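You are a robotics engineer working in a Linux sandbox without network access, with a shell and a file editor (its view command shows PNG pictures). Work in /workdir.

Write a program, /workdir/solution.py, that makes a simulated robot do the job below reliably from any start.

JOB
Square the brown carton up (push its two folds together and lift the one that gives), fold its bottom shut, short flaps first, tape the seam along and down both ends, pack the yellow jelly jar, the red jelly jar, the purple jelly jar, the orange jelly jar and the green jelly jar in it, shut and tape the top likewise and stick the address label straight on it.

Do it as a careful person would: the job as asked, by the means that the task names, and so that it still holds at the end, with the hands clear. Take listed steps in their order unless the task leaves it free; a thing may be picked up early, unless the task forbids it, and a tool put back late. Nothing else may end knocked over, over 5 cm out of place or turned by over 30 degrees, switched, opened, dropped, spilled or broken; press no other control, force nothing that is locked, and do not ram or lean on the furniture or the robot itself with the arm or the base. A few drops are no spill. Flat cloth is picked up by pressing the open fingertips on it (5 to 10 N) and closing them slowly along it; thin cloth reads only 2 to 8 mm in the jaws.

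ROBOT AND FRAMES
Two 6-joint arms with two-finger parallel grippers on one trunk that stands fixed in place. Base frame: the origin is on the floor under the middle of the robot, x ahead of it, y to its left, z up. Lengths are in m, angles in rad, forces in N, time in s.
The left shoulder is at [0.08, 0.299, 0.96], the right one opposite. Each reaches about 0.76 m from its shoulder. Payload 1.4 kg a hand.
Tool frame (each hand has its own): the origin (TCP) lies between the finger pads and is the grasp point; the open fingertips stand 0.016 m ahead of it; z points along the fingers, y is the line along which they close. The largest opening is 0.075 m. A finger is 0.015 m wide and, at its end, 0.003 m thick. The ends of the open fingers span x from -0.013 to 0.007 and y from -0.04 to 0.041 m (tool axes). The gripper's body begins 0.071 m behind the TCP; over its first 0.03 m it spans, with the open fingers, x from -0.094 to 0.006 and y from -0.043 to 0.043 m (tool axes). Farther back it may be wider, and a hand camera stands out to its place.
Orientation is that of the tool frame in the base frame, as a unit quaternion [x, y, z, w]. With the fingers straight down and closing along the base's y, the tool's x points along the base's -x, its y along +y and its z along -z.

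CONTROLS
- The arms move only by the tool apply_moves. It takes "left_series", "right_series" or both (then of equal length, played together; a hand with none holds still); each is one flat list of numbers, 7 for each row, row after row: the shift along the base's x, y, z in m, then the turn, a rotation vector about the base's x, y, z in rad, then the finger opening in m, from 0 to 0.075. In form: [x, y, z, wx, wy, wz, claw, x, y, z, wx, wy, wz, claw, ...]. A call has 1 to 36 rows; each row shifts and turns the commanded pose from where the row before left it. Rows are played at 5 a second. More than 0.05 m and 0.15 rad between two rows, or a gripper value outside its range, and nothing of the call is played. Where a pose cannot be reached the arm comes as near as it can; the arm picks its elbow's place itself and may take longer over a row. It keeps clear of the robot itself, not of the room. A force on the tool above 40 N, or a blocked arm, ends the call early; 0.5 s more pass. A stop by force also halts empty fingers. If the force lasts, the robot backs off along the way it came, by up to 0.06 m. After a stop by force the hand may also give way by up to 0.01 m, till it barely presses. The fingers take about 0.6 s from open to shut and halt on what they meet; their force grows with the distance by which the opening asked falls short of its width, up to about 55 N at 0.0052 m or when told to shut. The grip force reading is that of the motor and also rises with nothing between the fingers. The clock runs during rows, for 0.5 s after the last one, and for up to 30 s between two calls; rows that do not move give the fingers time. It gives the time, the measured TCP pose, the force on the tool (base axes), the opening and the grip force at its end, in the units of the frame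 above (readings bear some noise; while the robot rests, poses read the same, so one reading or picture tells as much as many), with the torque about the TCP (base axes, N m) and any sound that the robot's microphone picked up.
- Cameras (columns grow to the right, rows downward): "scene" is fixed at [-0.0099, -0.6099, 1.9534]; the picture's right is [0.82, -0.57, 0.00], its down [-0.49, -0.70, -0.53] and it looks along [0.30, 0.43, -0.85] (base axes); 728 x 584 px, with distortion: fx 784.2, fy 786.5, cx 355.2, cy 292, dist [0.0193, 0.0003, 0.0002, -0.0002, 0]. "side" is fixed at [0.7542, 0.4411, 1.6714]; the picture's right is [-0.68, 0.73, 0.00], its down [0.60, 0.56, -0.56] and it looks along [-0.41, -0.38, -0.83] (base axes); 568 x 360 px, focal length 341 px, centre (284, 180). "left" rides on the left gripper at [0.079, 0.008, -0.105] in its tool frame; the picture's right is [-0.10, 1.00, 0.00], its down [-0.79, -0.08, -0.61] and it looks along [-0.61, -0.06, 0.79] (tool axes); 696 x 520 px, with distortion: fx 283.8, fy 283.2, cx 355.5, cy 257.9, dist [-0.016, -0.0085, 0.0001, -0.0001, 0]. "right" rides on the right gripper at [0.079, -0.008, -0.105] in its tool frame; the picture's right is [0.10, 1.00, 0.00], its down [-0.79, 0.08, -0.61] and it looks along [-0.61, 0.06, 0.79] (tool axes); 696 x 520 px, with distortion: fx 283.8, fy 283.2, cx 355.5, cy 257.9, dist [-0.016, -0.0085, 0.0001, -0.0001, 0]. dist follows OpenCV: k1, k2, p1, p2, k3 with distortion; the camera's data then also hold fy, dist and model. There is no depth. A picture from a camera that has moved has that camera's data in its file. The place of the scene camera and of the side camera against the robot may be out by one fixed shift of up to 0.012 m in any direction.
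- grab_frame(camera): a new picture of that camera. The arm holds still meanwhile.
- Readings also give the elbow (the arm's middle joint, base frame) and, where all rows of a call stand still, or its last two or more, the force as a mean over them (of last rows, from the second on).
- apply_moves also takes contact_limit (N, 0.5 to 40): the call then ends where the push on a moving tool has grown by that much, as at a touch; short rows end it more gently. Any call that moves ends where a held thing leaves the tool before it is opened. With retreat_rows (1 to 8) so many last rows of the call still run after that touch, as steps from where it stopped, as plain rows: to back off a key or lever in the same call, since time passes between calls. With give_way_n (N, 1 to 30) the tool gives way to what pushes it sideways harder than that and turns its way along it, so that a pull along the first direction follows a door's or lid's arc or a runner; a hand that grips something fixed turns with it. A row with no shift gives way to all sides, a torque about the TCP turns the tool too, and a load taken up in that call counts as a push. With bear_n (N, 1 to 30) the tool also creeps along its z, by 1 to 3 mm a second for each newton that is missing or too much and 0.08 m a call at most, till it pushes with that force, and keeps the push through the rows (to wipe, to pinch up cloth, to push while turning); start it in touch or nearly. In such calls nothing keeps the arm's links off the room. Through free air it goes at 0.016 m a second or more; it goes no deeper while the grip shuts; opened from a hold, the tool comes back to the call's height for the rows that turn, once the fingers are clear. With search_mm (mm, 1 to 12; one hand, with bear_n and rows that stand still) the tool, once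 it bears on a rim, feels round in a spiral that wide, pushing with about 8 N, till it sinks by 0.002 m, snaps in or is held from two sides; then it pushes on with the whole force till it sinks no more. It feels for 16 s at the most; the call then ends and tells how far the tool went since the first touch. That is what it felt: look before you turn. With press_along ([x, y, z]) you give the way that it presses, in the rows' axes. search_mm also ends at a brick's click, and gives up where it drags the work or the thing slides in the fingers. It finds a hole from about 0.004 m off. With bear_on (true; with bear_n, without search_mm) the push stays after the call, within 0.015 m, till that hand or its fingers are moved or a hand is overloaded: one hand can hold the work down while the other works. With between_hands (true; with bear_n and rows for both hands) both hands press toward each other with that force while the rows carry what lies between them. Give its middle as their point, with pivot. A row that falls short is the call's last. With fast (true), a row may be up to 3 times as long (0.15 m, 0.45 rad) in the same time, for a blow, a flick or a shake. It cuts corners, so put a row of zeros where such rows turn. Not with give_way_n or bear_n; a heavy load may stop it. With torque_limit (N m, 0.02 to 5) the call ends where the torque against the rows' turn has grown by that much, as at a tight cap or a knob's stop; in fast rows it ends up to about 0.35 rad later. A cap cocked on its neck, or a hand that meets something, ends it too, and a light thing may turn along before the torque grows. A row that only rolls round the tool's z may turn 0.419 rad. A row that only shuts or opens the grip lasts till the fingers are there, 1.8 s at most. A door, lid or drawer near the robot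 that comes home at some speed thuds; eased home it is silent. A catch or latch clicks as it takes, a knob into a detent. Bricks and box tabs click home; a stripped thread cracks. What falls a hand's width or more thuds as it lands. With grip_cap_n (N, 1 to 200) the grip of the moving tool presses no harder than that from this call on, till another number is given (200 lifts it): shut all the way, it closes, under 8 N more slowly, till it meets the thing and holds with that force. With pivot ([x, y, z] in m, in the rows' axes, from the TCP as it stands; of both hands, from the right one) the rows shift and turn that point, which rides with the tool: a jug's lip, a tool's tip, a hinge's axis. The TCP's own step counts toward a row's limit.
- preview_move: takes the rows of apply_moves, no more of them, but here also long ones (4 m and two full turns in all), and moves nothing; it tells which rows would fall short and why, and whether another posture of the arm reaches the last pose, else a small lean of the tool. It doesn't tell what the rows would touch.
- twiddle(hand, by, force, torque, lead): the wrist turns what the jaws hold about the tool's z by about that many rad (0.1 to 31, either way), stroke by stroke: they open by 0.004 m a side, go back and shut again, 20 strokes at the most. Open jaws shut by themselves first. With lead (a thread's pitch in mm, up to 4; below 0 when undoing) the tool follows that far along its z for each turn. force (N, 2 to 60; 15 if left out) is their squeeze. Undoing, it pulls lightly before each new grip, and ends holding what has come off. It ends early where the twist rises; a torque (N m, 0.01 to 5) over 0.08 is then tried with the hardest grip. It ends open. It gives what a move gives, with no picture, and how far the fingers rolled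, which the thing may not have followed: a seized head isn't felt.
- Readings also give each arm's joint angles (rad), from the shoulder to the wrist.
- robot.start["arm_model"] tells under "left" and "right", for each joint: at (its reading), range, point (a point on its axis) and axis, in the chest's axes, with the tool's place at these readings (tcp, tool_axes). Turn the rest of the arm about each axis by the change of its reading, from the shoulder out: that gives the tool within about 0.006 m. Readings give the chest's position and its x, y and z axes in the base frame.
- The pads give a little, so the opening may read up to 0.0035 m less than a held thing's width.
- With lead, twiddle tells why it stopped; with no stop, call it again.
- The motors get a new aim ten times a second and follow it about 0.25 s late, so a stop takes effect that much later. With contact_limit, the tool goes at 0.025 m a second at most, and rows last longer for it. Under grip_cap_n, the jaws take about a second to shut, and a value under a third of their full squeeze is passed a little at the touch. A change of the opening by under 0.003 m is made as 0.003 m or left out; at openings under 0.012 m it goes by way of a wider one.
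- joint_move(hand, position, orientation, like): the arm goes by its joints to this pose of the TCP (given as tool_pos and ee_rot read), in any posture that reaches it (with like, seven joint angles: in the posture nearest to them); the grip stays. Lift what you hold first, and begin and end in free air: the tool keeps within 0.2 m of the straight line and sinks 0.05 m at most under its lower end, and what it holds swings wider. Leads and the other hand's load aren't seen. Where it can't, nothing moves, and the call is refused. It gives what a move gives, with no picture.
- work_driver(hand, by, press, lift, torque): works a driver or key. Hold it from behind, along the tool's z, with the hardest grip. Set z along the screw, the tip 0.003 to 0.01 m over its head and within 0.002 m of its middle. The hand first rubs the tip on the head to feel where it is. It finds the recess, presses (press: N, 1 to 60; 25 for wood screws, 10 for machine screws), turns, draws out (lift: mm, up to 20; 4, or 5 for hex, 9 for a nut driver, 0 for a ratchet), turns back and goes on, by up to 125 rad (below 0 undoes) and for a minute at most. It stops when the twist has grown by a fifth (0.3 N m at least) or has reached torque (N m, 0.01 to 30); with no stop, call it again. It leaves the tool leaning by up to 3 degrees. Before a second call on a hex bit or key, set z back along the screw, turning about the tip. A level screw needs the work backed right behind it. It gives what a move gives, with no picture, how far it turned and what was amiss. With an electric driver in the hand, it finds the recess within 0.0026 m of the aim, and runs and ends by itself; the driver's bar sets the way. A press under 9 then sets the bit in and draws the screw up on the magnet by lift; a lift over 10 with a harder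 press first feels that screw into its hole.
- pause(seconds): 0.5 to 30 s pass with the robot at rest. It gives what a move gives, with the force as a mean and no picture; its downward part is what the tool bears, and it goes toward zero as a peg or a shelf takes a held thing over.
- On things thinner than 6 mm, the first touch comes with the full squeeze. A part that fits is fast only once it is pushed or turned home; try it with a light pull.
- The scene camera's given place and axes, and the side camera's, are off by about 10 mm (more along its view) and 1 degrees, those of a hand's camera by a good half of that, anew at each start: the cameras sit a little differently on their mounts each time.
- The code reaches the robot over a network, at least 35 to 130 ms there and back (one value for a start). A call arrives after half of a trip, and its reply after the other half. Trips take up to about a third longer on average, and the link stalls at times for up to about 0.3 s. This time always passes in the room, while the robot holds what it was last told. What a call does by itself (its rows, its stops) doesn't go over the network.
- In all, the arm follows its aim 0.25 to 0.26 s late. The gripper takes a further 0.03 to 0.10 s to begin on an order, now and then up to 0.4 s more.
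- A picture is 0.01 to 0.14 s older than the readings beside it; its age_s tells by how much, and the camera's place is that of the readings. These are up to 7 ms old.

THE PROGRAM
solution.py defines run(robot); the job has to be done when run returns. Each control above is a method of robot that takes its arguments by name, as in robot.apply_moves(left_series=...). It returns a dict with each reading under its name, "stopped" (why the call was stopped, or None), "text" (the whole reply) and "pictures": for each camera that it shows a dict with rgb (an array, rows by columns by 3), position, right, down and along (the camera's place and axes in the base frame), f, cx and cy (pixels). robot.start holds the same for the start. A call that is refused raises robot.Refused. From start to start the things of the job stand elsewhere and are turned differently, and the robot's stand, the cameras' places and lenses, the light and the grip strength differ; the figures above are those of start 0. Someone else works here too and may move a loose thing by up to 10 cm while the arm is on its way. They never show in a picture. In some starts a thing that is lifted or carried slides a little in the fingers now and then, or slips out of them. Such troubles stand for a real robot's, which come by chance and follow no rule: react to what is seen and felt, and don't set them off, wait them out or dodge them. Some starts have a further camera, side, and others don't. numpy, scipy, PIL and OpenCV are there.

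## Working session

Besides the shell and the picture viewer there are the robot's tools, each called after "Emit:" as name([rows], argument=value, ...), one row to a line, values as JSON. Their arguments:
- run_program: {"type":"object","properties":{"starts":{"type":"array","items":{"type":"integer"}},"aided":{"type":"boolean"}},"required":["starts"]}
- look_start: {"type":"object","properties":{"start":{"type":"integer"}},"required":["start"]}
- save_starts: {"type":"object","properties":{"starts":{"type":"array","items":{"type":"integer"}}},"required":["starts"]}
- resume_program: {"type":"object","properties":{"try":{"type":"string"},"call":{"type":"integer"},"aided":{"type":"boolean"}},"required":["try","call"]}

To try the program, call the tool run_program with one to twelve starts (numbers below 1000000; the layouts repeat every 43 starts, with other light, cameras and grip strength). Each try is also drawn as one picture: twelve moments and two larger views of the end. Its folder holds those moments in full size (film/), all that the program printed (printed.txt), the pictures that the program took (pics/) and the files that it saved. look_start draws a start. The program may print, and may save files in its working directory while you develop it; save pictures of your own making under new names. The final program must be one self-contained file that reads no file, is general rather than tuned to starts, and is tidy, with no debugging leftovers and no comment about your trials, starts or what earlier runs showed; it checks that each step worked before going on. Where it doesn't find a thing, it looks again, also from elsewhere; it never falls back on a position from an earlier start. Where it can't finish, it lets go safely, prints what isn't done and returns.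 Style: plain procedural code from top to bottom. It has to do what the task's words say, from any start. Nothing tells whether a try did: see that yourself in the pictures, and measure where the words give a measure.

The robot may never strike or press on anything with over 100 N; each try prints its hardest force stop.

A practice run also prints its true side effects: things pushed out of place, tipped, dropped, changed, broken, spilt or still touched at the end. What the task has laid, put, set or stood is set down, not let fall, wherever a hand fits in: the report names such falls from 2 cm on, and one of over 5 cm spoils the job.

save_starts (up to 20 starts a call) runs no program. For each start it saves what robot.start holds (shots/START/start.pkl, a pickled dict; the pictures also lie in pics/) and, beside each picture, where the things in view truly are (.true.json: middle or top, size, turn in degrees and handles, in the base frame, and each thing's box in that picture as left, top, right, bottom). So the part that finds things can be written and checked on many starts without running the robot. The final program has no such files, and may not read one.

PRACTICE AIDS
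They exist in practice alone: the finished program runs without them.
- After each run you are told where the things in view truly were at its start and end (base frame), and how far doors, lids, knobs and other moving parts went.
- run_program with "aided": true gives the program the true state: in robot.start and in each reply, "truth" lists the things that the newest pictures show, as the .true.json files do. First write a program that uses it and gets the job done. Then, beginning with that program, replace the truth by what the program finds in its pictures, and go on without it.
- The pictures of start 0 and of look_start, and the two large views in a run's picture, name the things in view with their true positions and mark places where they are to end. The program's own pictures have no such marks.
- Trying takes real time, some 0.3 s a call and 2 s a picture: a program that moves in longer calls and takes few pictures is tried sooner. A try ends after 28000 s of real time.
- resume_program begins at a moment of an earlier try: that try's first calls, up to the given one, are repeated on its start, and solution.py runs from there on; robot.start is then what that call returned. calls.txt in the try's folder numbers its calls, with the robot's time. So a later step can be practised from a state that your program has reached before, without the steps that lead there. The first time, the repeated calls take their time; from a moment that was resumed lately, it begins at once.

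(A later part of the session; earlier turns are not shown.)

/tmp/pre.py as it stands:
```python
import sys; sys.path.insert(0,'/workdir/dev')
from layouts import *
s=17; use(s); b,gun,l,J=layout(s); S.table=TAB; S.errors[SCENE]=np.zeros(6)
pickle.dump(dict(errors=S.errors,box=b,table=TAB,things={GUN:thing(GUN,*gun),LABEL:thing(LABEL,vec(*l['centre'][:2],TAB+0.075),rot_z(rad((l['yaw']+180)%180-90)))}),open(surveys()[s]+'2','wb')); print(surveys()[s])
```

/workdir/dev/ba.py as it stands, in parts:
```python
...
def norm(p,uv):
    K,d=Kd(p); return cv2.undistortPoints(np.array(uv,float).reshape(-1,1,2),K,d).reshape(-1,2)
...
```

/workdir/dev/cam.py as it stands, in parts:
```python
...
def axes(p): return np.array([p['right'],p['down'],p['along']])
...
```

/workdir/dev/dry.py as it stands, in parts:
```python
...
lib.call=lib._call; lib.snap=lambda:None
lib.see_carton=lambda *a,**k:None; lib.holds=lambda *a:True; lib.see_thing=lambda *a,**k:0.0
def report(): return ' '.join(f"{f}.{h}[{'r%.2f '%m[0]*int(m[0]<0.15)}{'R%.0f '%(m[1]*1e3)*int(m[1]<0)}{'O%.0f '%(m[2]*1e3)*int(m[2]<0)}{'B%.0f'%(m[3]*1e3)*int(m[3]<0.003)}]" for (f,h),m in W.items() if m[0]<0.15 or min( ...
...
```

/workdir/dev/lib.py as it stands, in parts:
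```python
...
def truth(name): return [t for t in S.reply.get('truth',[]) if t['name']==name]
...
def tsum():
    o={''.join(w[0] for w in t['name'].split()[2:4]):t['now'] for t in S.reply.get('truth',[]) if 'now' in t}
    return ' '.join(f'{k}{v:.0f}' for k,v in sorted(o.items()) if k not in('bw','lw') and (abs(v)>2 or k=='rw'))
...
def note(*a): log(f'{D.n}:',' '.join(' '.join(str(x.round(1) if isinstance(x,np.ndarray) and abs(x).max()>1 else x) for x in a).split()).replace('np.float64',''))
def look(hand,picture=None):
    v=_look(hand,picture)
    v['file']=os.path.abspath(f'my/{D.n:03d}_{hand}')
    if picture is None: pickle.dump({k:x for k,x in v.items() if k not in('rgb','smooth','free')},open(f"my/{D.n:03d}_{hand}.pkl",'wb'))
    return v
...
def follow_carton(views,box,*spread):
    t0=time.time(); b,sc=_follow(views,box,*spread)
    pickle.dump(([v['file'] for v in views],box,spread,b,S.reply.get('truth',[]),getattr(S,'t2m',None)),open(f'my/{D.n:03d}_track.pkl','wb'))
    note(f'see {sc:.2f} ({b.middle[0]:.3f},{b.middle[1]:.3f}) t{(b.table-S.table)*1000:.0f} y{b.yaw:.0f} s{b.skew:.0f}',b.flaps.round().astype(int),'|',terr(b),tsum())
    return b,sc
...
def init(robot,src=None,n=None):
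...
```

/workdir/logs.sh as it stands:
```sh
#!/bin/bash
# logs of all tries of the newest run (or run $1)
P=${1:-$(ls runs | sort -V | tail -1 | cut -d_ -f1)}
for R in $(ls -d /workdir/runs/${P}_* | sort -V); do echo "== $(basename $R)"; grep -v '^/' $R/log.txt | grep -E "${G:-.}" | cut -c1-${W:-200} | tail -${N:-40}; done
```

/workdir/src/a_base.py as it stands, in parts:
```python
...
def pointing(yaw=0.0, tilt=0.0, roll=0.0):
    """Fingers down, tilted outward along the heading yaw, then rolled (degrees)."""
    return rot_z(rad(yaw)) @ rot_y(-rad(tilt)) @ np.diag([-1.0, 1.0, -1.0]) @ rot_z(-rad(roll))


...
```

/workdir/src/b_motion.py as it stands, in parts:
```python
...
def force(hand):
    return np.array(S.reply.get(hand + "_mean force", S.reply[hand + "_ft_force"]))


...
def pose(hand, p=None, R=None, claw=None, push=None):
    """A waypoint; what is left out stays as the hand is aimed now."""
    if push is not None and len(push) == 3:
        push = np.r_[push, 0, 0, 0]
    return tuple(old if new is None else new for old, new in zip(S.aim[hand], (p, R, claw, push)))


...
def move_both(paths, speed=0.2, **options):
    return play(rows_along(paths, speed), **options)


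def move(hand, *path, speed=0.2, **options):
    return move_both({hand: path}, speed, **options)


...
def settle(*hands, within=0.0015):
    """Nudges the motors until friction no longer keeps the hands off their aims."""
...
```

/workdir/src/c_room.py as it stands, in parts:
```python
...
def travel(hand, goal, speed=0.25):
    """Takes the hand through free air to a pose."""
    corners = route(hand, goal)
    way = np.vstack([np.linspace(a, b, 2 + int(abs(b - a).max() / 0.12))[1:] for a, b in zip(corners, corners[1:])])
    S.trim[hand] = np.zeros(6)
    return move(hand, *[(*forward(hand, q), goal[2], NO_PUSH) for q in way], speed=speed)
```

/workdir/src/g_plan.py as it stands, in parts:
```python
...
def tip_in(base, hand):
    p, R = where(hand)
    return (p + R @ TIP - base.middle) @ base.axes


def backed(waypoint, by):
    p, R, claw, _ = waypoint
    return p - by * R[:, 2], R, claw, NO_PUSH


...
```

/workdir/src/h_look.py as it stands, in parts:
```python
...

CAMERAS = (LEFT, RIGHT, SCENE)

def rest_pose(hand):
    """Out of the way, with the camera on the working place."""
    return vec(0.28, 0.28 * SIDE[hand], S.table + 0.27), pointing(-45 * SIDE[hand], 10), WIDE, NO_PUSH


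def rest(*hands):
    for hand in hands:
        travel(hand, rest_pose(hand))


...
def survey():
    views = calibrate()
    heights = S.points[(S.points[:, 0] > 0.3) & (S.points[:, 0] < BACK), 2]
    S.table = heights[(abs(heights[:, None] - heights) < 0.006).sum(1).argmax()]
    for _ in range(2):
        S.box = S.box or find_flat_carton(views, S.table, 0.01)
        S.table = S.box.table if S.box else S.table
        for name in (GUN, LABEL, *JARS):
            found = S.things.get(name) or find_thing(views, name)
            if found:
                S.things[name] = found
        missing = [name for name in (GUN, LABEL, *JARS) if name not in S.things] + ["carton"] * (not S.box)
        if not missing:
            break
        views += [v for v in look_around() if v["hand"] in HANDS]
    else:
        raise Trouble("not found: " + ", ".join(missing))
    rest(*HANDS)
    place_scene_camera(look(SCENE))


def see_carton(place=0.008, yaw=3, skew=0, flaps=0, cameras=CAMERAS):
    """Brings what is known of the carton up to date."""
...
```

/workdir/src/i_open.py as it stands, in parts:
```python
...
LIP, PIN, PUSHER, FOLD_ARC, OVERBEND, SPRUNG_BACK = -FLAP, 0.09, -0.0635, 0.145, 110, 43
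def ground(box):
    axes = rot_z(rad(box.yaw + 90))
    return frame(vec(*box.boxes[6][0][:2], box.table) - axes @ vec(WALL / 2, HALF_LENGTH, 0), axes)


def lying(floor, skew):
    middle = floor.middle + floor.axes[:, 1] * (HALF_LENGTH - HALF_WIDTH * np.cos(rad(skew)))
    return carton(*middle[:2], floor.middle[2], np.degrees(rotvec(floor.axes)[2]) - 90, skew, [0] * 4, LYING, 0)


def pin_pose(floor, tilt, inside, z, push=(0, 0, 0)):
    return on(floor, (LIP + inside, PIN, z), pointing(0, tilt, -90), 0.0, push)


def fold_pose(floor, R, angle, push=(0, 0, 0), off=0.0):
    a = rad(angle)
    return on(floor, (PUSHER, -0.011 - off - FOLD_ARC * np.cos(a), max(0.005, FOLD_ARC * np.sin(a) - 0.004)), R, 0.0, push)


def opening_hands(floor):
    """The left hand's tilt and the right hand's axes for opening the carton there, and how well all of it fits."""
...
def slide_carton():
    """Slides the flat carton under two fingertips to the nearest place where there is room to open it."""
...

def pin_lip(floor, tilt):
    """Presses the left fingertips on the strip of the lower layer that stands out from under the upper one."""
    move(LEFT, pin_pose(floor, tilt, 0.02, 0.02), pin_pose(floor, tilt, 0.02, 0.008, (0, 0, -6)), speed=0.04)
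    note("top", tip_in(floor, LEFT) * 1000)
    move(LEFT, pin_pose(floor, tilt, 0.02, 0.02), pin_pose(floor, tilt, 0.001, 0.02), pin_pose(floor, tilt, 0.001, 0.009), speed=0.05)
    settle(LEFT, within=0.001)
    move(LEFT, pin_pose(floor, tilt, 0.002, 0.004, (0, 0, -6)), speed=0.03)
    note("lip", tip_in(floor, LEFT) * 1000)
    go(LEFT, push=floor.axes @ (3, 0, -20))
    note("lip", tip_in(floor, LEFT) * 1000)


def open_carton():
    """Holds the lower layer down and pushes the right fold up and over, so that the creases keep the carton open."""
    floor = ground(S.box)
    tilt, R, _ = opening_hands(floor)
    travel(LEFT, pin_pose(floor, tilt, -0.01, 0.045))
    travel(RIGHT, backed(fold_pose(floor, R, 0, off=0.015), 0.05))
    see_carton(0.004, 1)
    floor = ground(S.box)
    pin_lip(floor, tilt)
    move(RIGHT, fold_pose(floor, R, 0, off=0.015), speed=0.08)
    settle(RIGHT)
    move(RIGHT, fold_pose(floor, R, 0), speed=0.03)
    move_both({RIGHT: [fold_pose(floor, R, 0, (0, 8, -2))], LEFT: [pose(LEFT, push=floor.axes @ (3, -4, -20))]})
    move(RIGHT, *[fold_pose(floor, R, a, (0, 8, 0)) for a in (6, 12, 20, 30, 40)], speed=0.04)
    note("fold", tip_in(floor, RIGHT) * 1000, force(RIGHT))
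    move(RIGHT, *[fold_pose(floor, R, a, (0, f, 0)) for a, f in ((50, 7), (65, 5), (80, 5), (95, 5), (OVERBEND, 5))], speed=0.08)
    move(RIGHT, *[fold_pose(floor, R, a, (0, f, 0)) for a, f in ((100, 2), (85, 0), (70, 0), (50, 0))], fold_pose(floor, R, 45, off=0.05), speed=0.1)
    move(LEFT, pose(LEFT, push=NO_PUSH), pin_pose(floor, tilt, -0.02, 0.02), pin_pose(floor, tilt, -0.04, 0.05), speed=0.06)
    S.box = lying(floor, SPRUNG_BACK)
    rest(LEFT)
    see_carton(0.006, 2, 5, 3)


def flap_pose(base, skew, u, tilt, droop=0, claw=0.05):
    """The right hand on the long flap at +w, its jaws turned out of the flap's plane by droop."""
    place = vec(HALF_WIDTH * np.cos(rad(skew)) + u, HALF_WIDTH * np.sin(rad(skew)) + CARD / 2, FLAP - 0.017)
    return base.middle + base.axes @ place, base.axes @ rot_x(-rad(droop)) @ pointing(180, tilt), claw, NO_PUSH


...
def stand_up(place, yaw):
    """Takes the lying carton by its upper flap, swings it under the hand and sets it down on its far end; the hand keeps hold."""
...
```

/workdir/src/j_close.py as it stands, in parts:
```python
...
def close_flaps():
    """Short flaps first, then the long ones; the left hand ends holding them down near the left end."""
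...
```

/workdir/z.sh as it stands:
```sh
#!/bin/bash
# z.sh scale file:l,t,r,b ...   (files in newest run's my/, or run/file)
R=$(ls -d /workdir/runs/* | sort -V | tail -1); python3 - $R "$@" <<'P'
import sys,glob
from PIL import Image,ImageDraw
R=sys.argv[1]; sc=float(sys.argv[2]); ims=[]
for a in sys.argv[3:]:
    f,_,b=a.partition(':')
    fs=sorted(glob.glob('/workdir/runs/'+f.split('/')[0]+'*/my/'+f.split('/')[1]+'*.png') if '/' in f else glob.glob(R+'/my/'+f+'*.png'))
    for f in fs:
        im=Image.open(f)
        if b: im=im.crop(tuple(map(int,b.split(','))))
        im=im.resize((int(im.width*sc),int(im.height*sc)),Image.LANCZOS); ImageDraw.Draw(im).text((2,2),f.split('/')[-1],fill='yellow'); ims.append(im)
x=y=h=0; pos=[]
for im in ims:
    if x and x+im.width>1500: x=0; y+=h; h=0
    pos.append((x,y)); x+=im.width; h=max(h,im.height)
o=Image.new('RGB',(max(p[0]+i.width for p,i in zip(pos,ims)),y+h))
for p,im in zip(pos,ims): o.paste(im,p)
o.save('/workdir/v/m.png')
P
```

View /workdir/v/m.png

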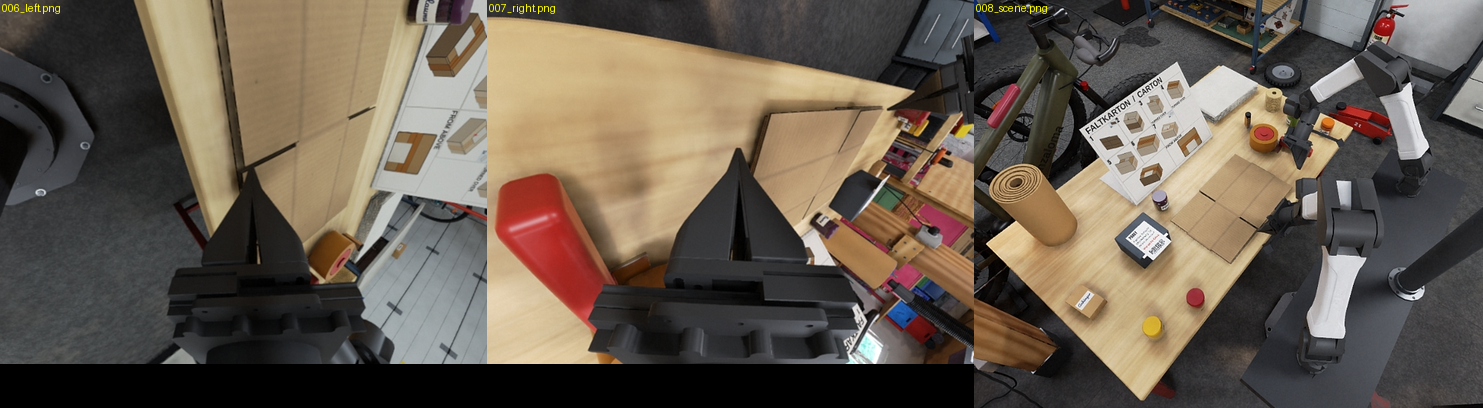

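```bash
cd /workdir && python3 - <<'E'
s=open('src/h_look.py').read()
s=s.replace("pointing(-45 * SIDE[hand], 10)","pointing(-45 * SIDE[hand], 22)")
s=s.replace("""    heights = S.points[(S.points[:, 0] > 0.3) & (S.points[:, 0] < BACK), 2]
    S.table = heights[(abs(heights[:, None] - heights) < 0.006).sum(1).argmax()]
""","""    S.table = USUAL_TABLE
""").replace("CAMERAS = (LEFT, RIGHT, SCENE)","CAMERAS, USUAL_TABLE = (LEFT, RIGHT, SCENE), 0.735")
open('src/h_look.py','w').write(s)
E
cat > solution.py <<'E'
import sys; sys.path.insert(0,'/workdir/dev')
from lib import *
@main
def run(robot):
    init(robot,'103_start2',8); see_carton(0.004,1)
    floor=ground(S.box)
    def c(): t=truth('brown carton'); return (t[0]['centre'],t[0]['yaw']) if t else ''
    for ins,z in ((-0.02,0.002),(0.02,0.013),(0.1,0.013),(0.0,0.005),(0.003,0.005)):
        move(LEFT,pin_pose(floor,36,ins,0.03),pin_pose(floor,36,ins,z+0.009),speed=0.08); settle(LEFT,within=0.001); o=[tip_in(floor,LEFT)*1000]
        for f in (0,3,8):
            move(LEFT,pin_pose(floor,36,ins,z,(0,0,-f)),speed=0.02); o+=['|',tip_in(floor,LEFT)[[0,2]]*1000,force(LEFT).round()]
        note(ins,*o,tsum(),c()); 
        if ins in(0.0,0.003): look(LEFT)
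        move(LEFT,pin_pose(floor,36,ins,0.03),speed=0.08)
E
```

```text
(no output)
```

Emit:
resume_program(try="runs/103_start2", call=8, aided=true)

```text
start 2: the program ran to its end; ended at 90 s after 44 calls; force stops 0; side effects: none; picture: runs/104_start2/film.png
truly, at the start (base frame, m): brown carton middle [0.495, 0.085, 0.742], turned -90.0 degrees; jelly jar middle [0.414, 0.472, 0.772], turned -6.0 degrees; brown carton inside top [0.45, 0.085, 0.818], turned -90.0 degrees; jelly jar middle [0.374, 0.347, 0.772], turned 90.0 degrees; jelly jar middle [0.682, 0.167, 0.772], turned -81.0 degrees; jelly jar middle [0.408, -0.485, 0.772], turned -178.0 degrees; jelly jar middle [0.54, -0.455, 0.772], turned 132.0 degrees; address label middle [0.59, 0.305, 0.815], turned -90.0 degrees; brown carton back bottom flap middle [0.406, -0.065, 0.751], turned to 0.0 degrees (shut 90.0, open 0.0); brown carton right bottom flap middle [0.41, -0.1, 0.744], turned to -0.0 degrees (shut 90.0, open 0.0); brown carton front bottom flap middle [0.406, 0.085, 0.742], turned to 0.0 degrees (shut 90.0, open 0.0); brown carton back wall middle [0.495, -0.065, 0.751], turned to 178.0 degrees (shut 90.0, open 0.0); brown carton left bottom flap middle [0.41, 0.12, 0.748], turned to 0.0 degrees (shut 90.0, open 0.0); brown carton left wall middle [0.495, 0.12, 0.748], turned to 2.0 degrees (shut 90.0, open 0.0); brown carton back top flap middle [0.584, -0.065, 0.751], turned to 0.0 degrees (shut 90.0, open 0.0); brown carton front top flap middle [0.584, 0.085, 0.742], turned to 0.0 degrees (shut 90.0, open 0.0)
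truly, at the end (base frame, m): brown carton middle [0.499, 0.085, 0.742], turned -91.0 degrees; jelly jar middle [0.414, 0.472, 0.772], turned -6.0 degrees; brown carton inside top [0.454, 0.086, 0.819], turned -91.0 degrees; jelly jar middle [0.374, 0.347, 0.772], turned 90.0 degrees; jelly jar middle [0.682, 0.167, 0.772], turned -81.0 degrees; jelly jar middle [0.408, -0.485, 0.772], turned -178.0 degrees; jelly jar middle [0.54, -0.455, 0.772], turned 132.0 degrees; address label middle [0.59, 0.305, 0.815], turned -90.0 degrees; brown carton front bottom flap middle [0.41, 0.087, 0.742], turned to -0.0 degrees (shut 90.0, open 0.0); brown carton left bottom flap middle [0.415, 0.122, 0.748], turned to 0.4 degrees (shut 90.0, open 0.0); brown carton back bottom flap middle [0.407, -0.063, 0.751], turned to 0.0 degrees (shut 90.0, open 0.0); brown carton left wall middle [0.5, 0.121, 0.748], turned to 2.0 degrees (shut 90.0, open 0.0); brown carton right bottom flap middle [0.41, -0.098, 0.744], turned to -0.0 degrees (shut 90.0, open 0.0); red tape gun middle [0.539, -0.303, 0.769], turned 5.0 degrees; brown carton back wall middle [0.496, -0.064, 0.751], turned to 178.0 degrees (shut 90.0, open 0.0); brown carton front top flap middle [0.588, 0.084, 0.742], turned to 0.0 degrees (shut 90.0, open 0.0)
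truly, parts that move: brown carton back bottom flap turns from 90 (shut) to 0 (open) degrees: 0 at the start, 0 to 0 on the way, 0 at the end; brown carton right bottom flap turns from 90 (shut) to 0 (open) degrees: -0 at the start, -0 to -0 on the way, -0 at the end; brown carton front bottom flap turns from 90 (shut) to 0 (open) degrees: 0 at the start, 0 to 0 on the way, -0 at the end; brown carton back wall turns from 90 (shut) to 0 (open) degrees: 178 at the start, 178 to 178 on the way, 178 at the end; brown carton left bottom flap turns from 90 (shut) to 0 (open) degrees: 0 at the start, 0 to 0.4 on the way, 0.4 at the end; brown carton left wall turns from 90 (shut) to 0 (open) degrees: 2 at the start, 2 to 2 on the way, 2 at the end; brown carton back top flap turns from 90 (shut) to 0 (open) degrees: 0 at the start, 0 to 0 on the way, 0 at the end; brown carton front top flap turns from 90 (shut) to 0 (open) degrees: 0 at the start, 0 to 0 on the way, 0 at the end
```

```bash
cd /workdir && ./logs.sh; ls runs/104*/my | tr '\n' ' '; ./z.sh 3 '0[2-9]*left:280,150,440,310'
```

```text
== 104_start2
11: see 0.70 (0.443,0.002) t2 y-92 s2 [0 0 0 0] | err[-1 1 0] y-0.4 t0
18: -0.02 [-96.1 89.5 10.1] | [-96.1 4.2] [-0. 1. 3.] | [-96. 4.6] [-1. 2. 7.] | [-95.5 4.8] [-1. 1. 11.] ([0.495, 0.085, 0.742], -90.0)
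24: 0.02 [-55.5 89.2 22.3] | [-55. 15.7] [-1. 1. 2.] | [-54.6 15.7] [-2. 1. 3.] | [-55. 14.8] [-2. 2. 10.] ([0.495, 0.085, 0.742], -90.0)
33: 0.1 [23.6 90.7 21.3] | [24.5 14.9] [ 0. -1. 1.] | [24.3 14.3] [ 2. -2. 2.] | [24.3 14.3] [-2. 1. 9.] ([0.495, 0.085, 0.742], -90.0)
40: 0.0 [-76.1 90.1 13.2] | [-77.3 7. ] [-0. 1. 4.] | [-77.5 7.2] [-1. 2. 5.] | [-77.2 7.3] [-2. 3. 11.] ([0.495, 0.085, 0.742], -90.0)
50: 0.003 [-73.2 90.2 12.7] | [-71.3 8.5] [-1. -1. 0.] | [-71.9 7.4] [-0. 0. 5.] | [-71.8 7.7] [-0. -0. 8.] ([0.499, 0.085, 0.742], -91.0)
end 52 90
009_left.pkl 009_left.png 010_right.pkl 010_right.png 011_scene.pkl 011_scene.png 011_track.pkl 041_left.pkl 041_left.png 051_left.pkl 051_left.png 
```

View /workdir/v/m.png

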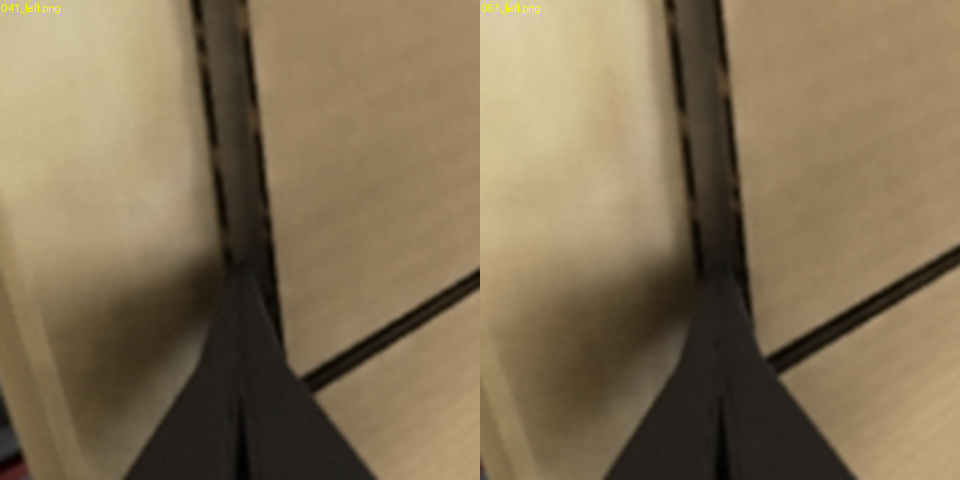

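```bash
cd /workdir
python3 - <<'E'
s=open('src/i_open.py').read()
a=s.index("def pin_lip"); b=s.index("def flap_pose")
s=s[:a]+'''def pin_lip(floor, tilt):
    """Sets the left fingertips on the strip of the lower layer that stands out from under the upper one; tells if they are on it."""
    move(LEFT, pin_pose(floor, tilt, 0.02, 0.022), pin_pose(floor, tilt, 0.02, 0.012, (0, 0, -4)), speed=0.04)
    top = tip_in(floor, LEFT)[2]
    move(LEFT, pin_pose(floor, tilt, 0.02, top + 0.01), pin_pose(floor, tilt, -0.008, top + 0.01), pin_pose(floor, tilt, -0.008, top - 0.004), speed=0.06)
    settle(LEFT, within=0.001)
    move(LEFT, pin_pose(floor, tilt, 0.006, top - 0.004), pin_pose(floor, tilt, 0.007, top - 0.008, (1, 0, -4)), speed=0.02)
    note("lip", top * 1000, tip_in(floor, LEFT) * 1000)
    return 0.005 < top - tip_in(floor, LEFT)[2] < 0.0092


def open_carton():
    """Holds the lower layer down and pushes the right fold up and over, so that the creases keep the carton open."""
    floor = ground(S.box)
    tilt, R, _ = opening_hands(floor)
    travel(LEFT, pin_pose(floor, tilt, -0.01, 0.045))
    travel(RIGHT, backed(fold_pose(floor, R, 0, off=0.015), 0.05))
    see_carton(0.004, 1)
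    S.table, moved, floor = S.box.table, np.linalg.norm(ground(S.box).middle - floor.middle), ground(S.box)
    if moved < 0.015 and pin_lip(floor, tilt):
        floor.middle += 0.005 * floor.axes[:, 0]
        move_both({RIGHT: [fold_pose(floor, R, 0, off=0.015)], LEFT: [pose(LEFT, push=floor.axes @ (3, 0, -20))]}, speed=0.08)
        settle(RIGHT)
        move(RIGHT, fold_pose(floor, R, 0), speed=0.03)
        move_both({RIGHT: [fold_pose(floor, R, 0, (0, 8, -1))], LEFT: [pose(LEFT, push=floor.axes @ (3, -4, -20))]})
        move(RIGHT, *[fold_pose(floor, R, a, (0, 8, 0)) for a in (6, 12, 20, 30, 40)], speed=0.04)
        note("fold", tip_in(floor, RIGHT) * 1000, force(RIGHT), tsum())
        move(RIGHT, *[fold_pose(floor, R, a, (0, f, 0)) for a, f in ((50, 7), (65, 5), (80, 5), (95, 5), (OVERBEND, 5))], speed=0.08)
        note("fold", tip_in(floor, RIGHT) * 1000, force(RIGHT), tsum())
        move(RIGHT, *[fold_pose(floor, R, a, (0, f, 0)) for a, f in ((100, 2), (85, 0), (70, 0), (50, 0))], fold_pose(floor, R, 45, off=0.05), speed=0.1)
    move(LEFT, pose(LEFT, push=NO_PUSH), pin_pose(floor, tilt, -0.02, 0.025), pin_pose(floor, tilt, -0.04, 0.06), speed=0.06)
    rest(LEFT)
    views = [look(camera) for camera in CAMERAS]
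    S.box, _ = max((follow_carton(views, lying(floor, skew), 0.01, 3, spread, 2) for skew, spread in ((SPRUNG_BACK, 8), (2, 0))), key=lambda fit: fit[1])


'''+s[b:]
s=s.replace("max(0.005, FOLD_ARC * np.sin(a) - 0.004)","max(0.007, FOLD_ARC * np.sin(a) - 0.003)")
open('src/i_open.py','w').write(s)
E
cat > solution.py <<'E'
import sys; sys.path.insert(0,'/workdir/dev')
from lib import *
@main
def run(robot):
    init(robot)
    for _ in range(3):
        slide_carton()
        open_carton()
        if S.box.skew>25: break
    stand_up((0.425,0.02),-128)
    close_flaps()
E
f=$(python3 /tmp/pre.py); sed -i 's/^lib.see_carton=lambda/lib.follow_carton=lambda v,b,*a:(b,0.7+b.skew*1e-3); _pin=lib.pin_lip; lib.pin_lip=lambda *a:_pin(*a) or True\nlib.see_carton=lambda/' dev/dry.py; python3 dev/dry.py; rm ${f}2
```

```text
FAIL KeyError('pictures') look:187 < look:49 < open_carton:111 < run:8 < run:102
end 0 35
```

```bash
cd /workdir && ls && ls dev parts* 2>/dev/null
```

```text
cache
dev
last.sh
lay.py
logs.sh
pics
runs
shots
solution.py
src
start0
two.sh
v
z.sh
dev:
__pycache__
ba.py
ba3.py
cam.py
chk1.py
data.py
dry.py
fit.py
gauge.py
geo.py
gunk.py
kin.py
kp.py
layouts.py
lib.py
lib0.py
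mont.py
ortho.py
resid.py
search1.py
search2.py
search3.py
search4.py
search5.py
search6.py
search7.py
t.py
t1.py
t2.py
t3.py
t4.py
t5.py
t6.py
```

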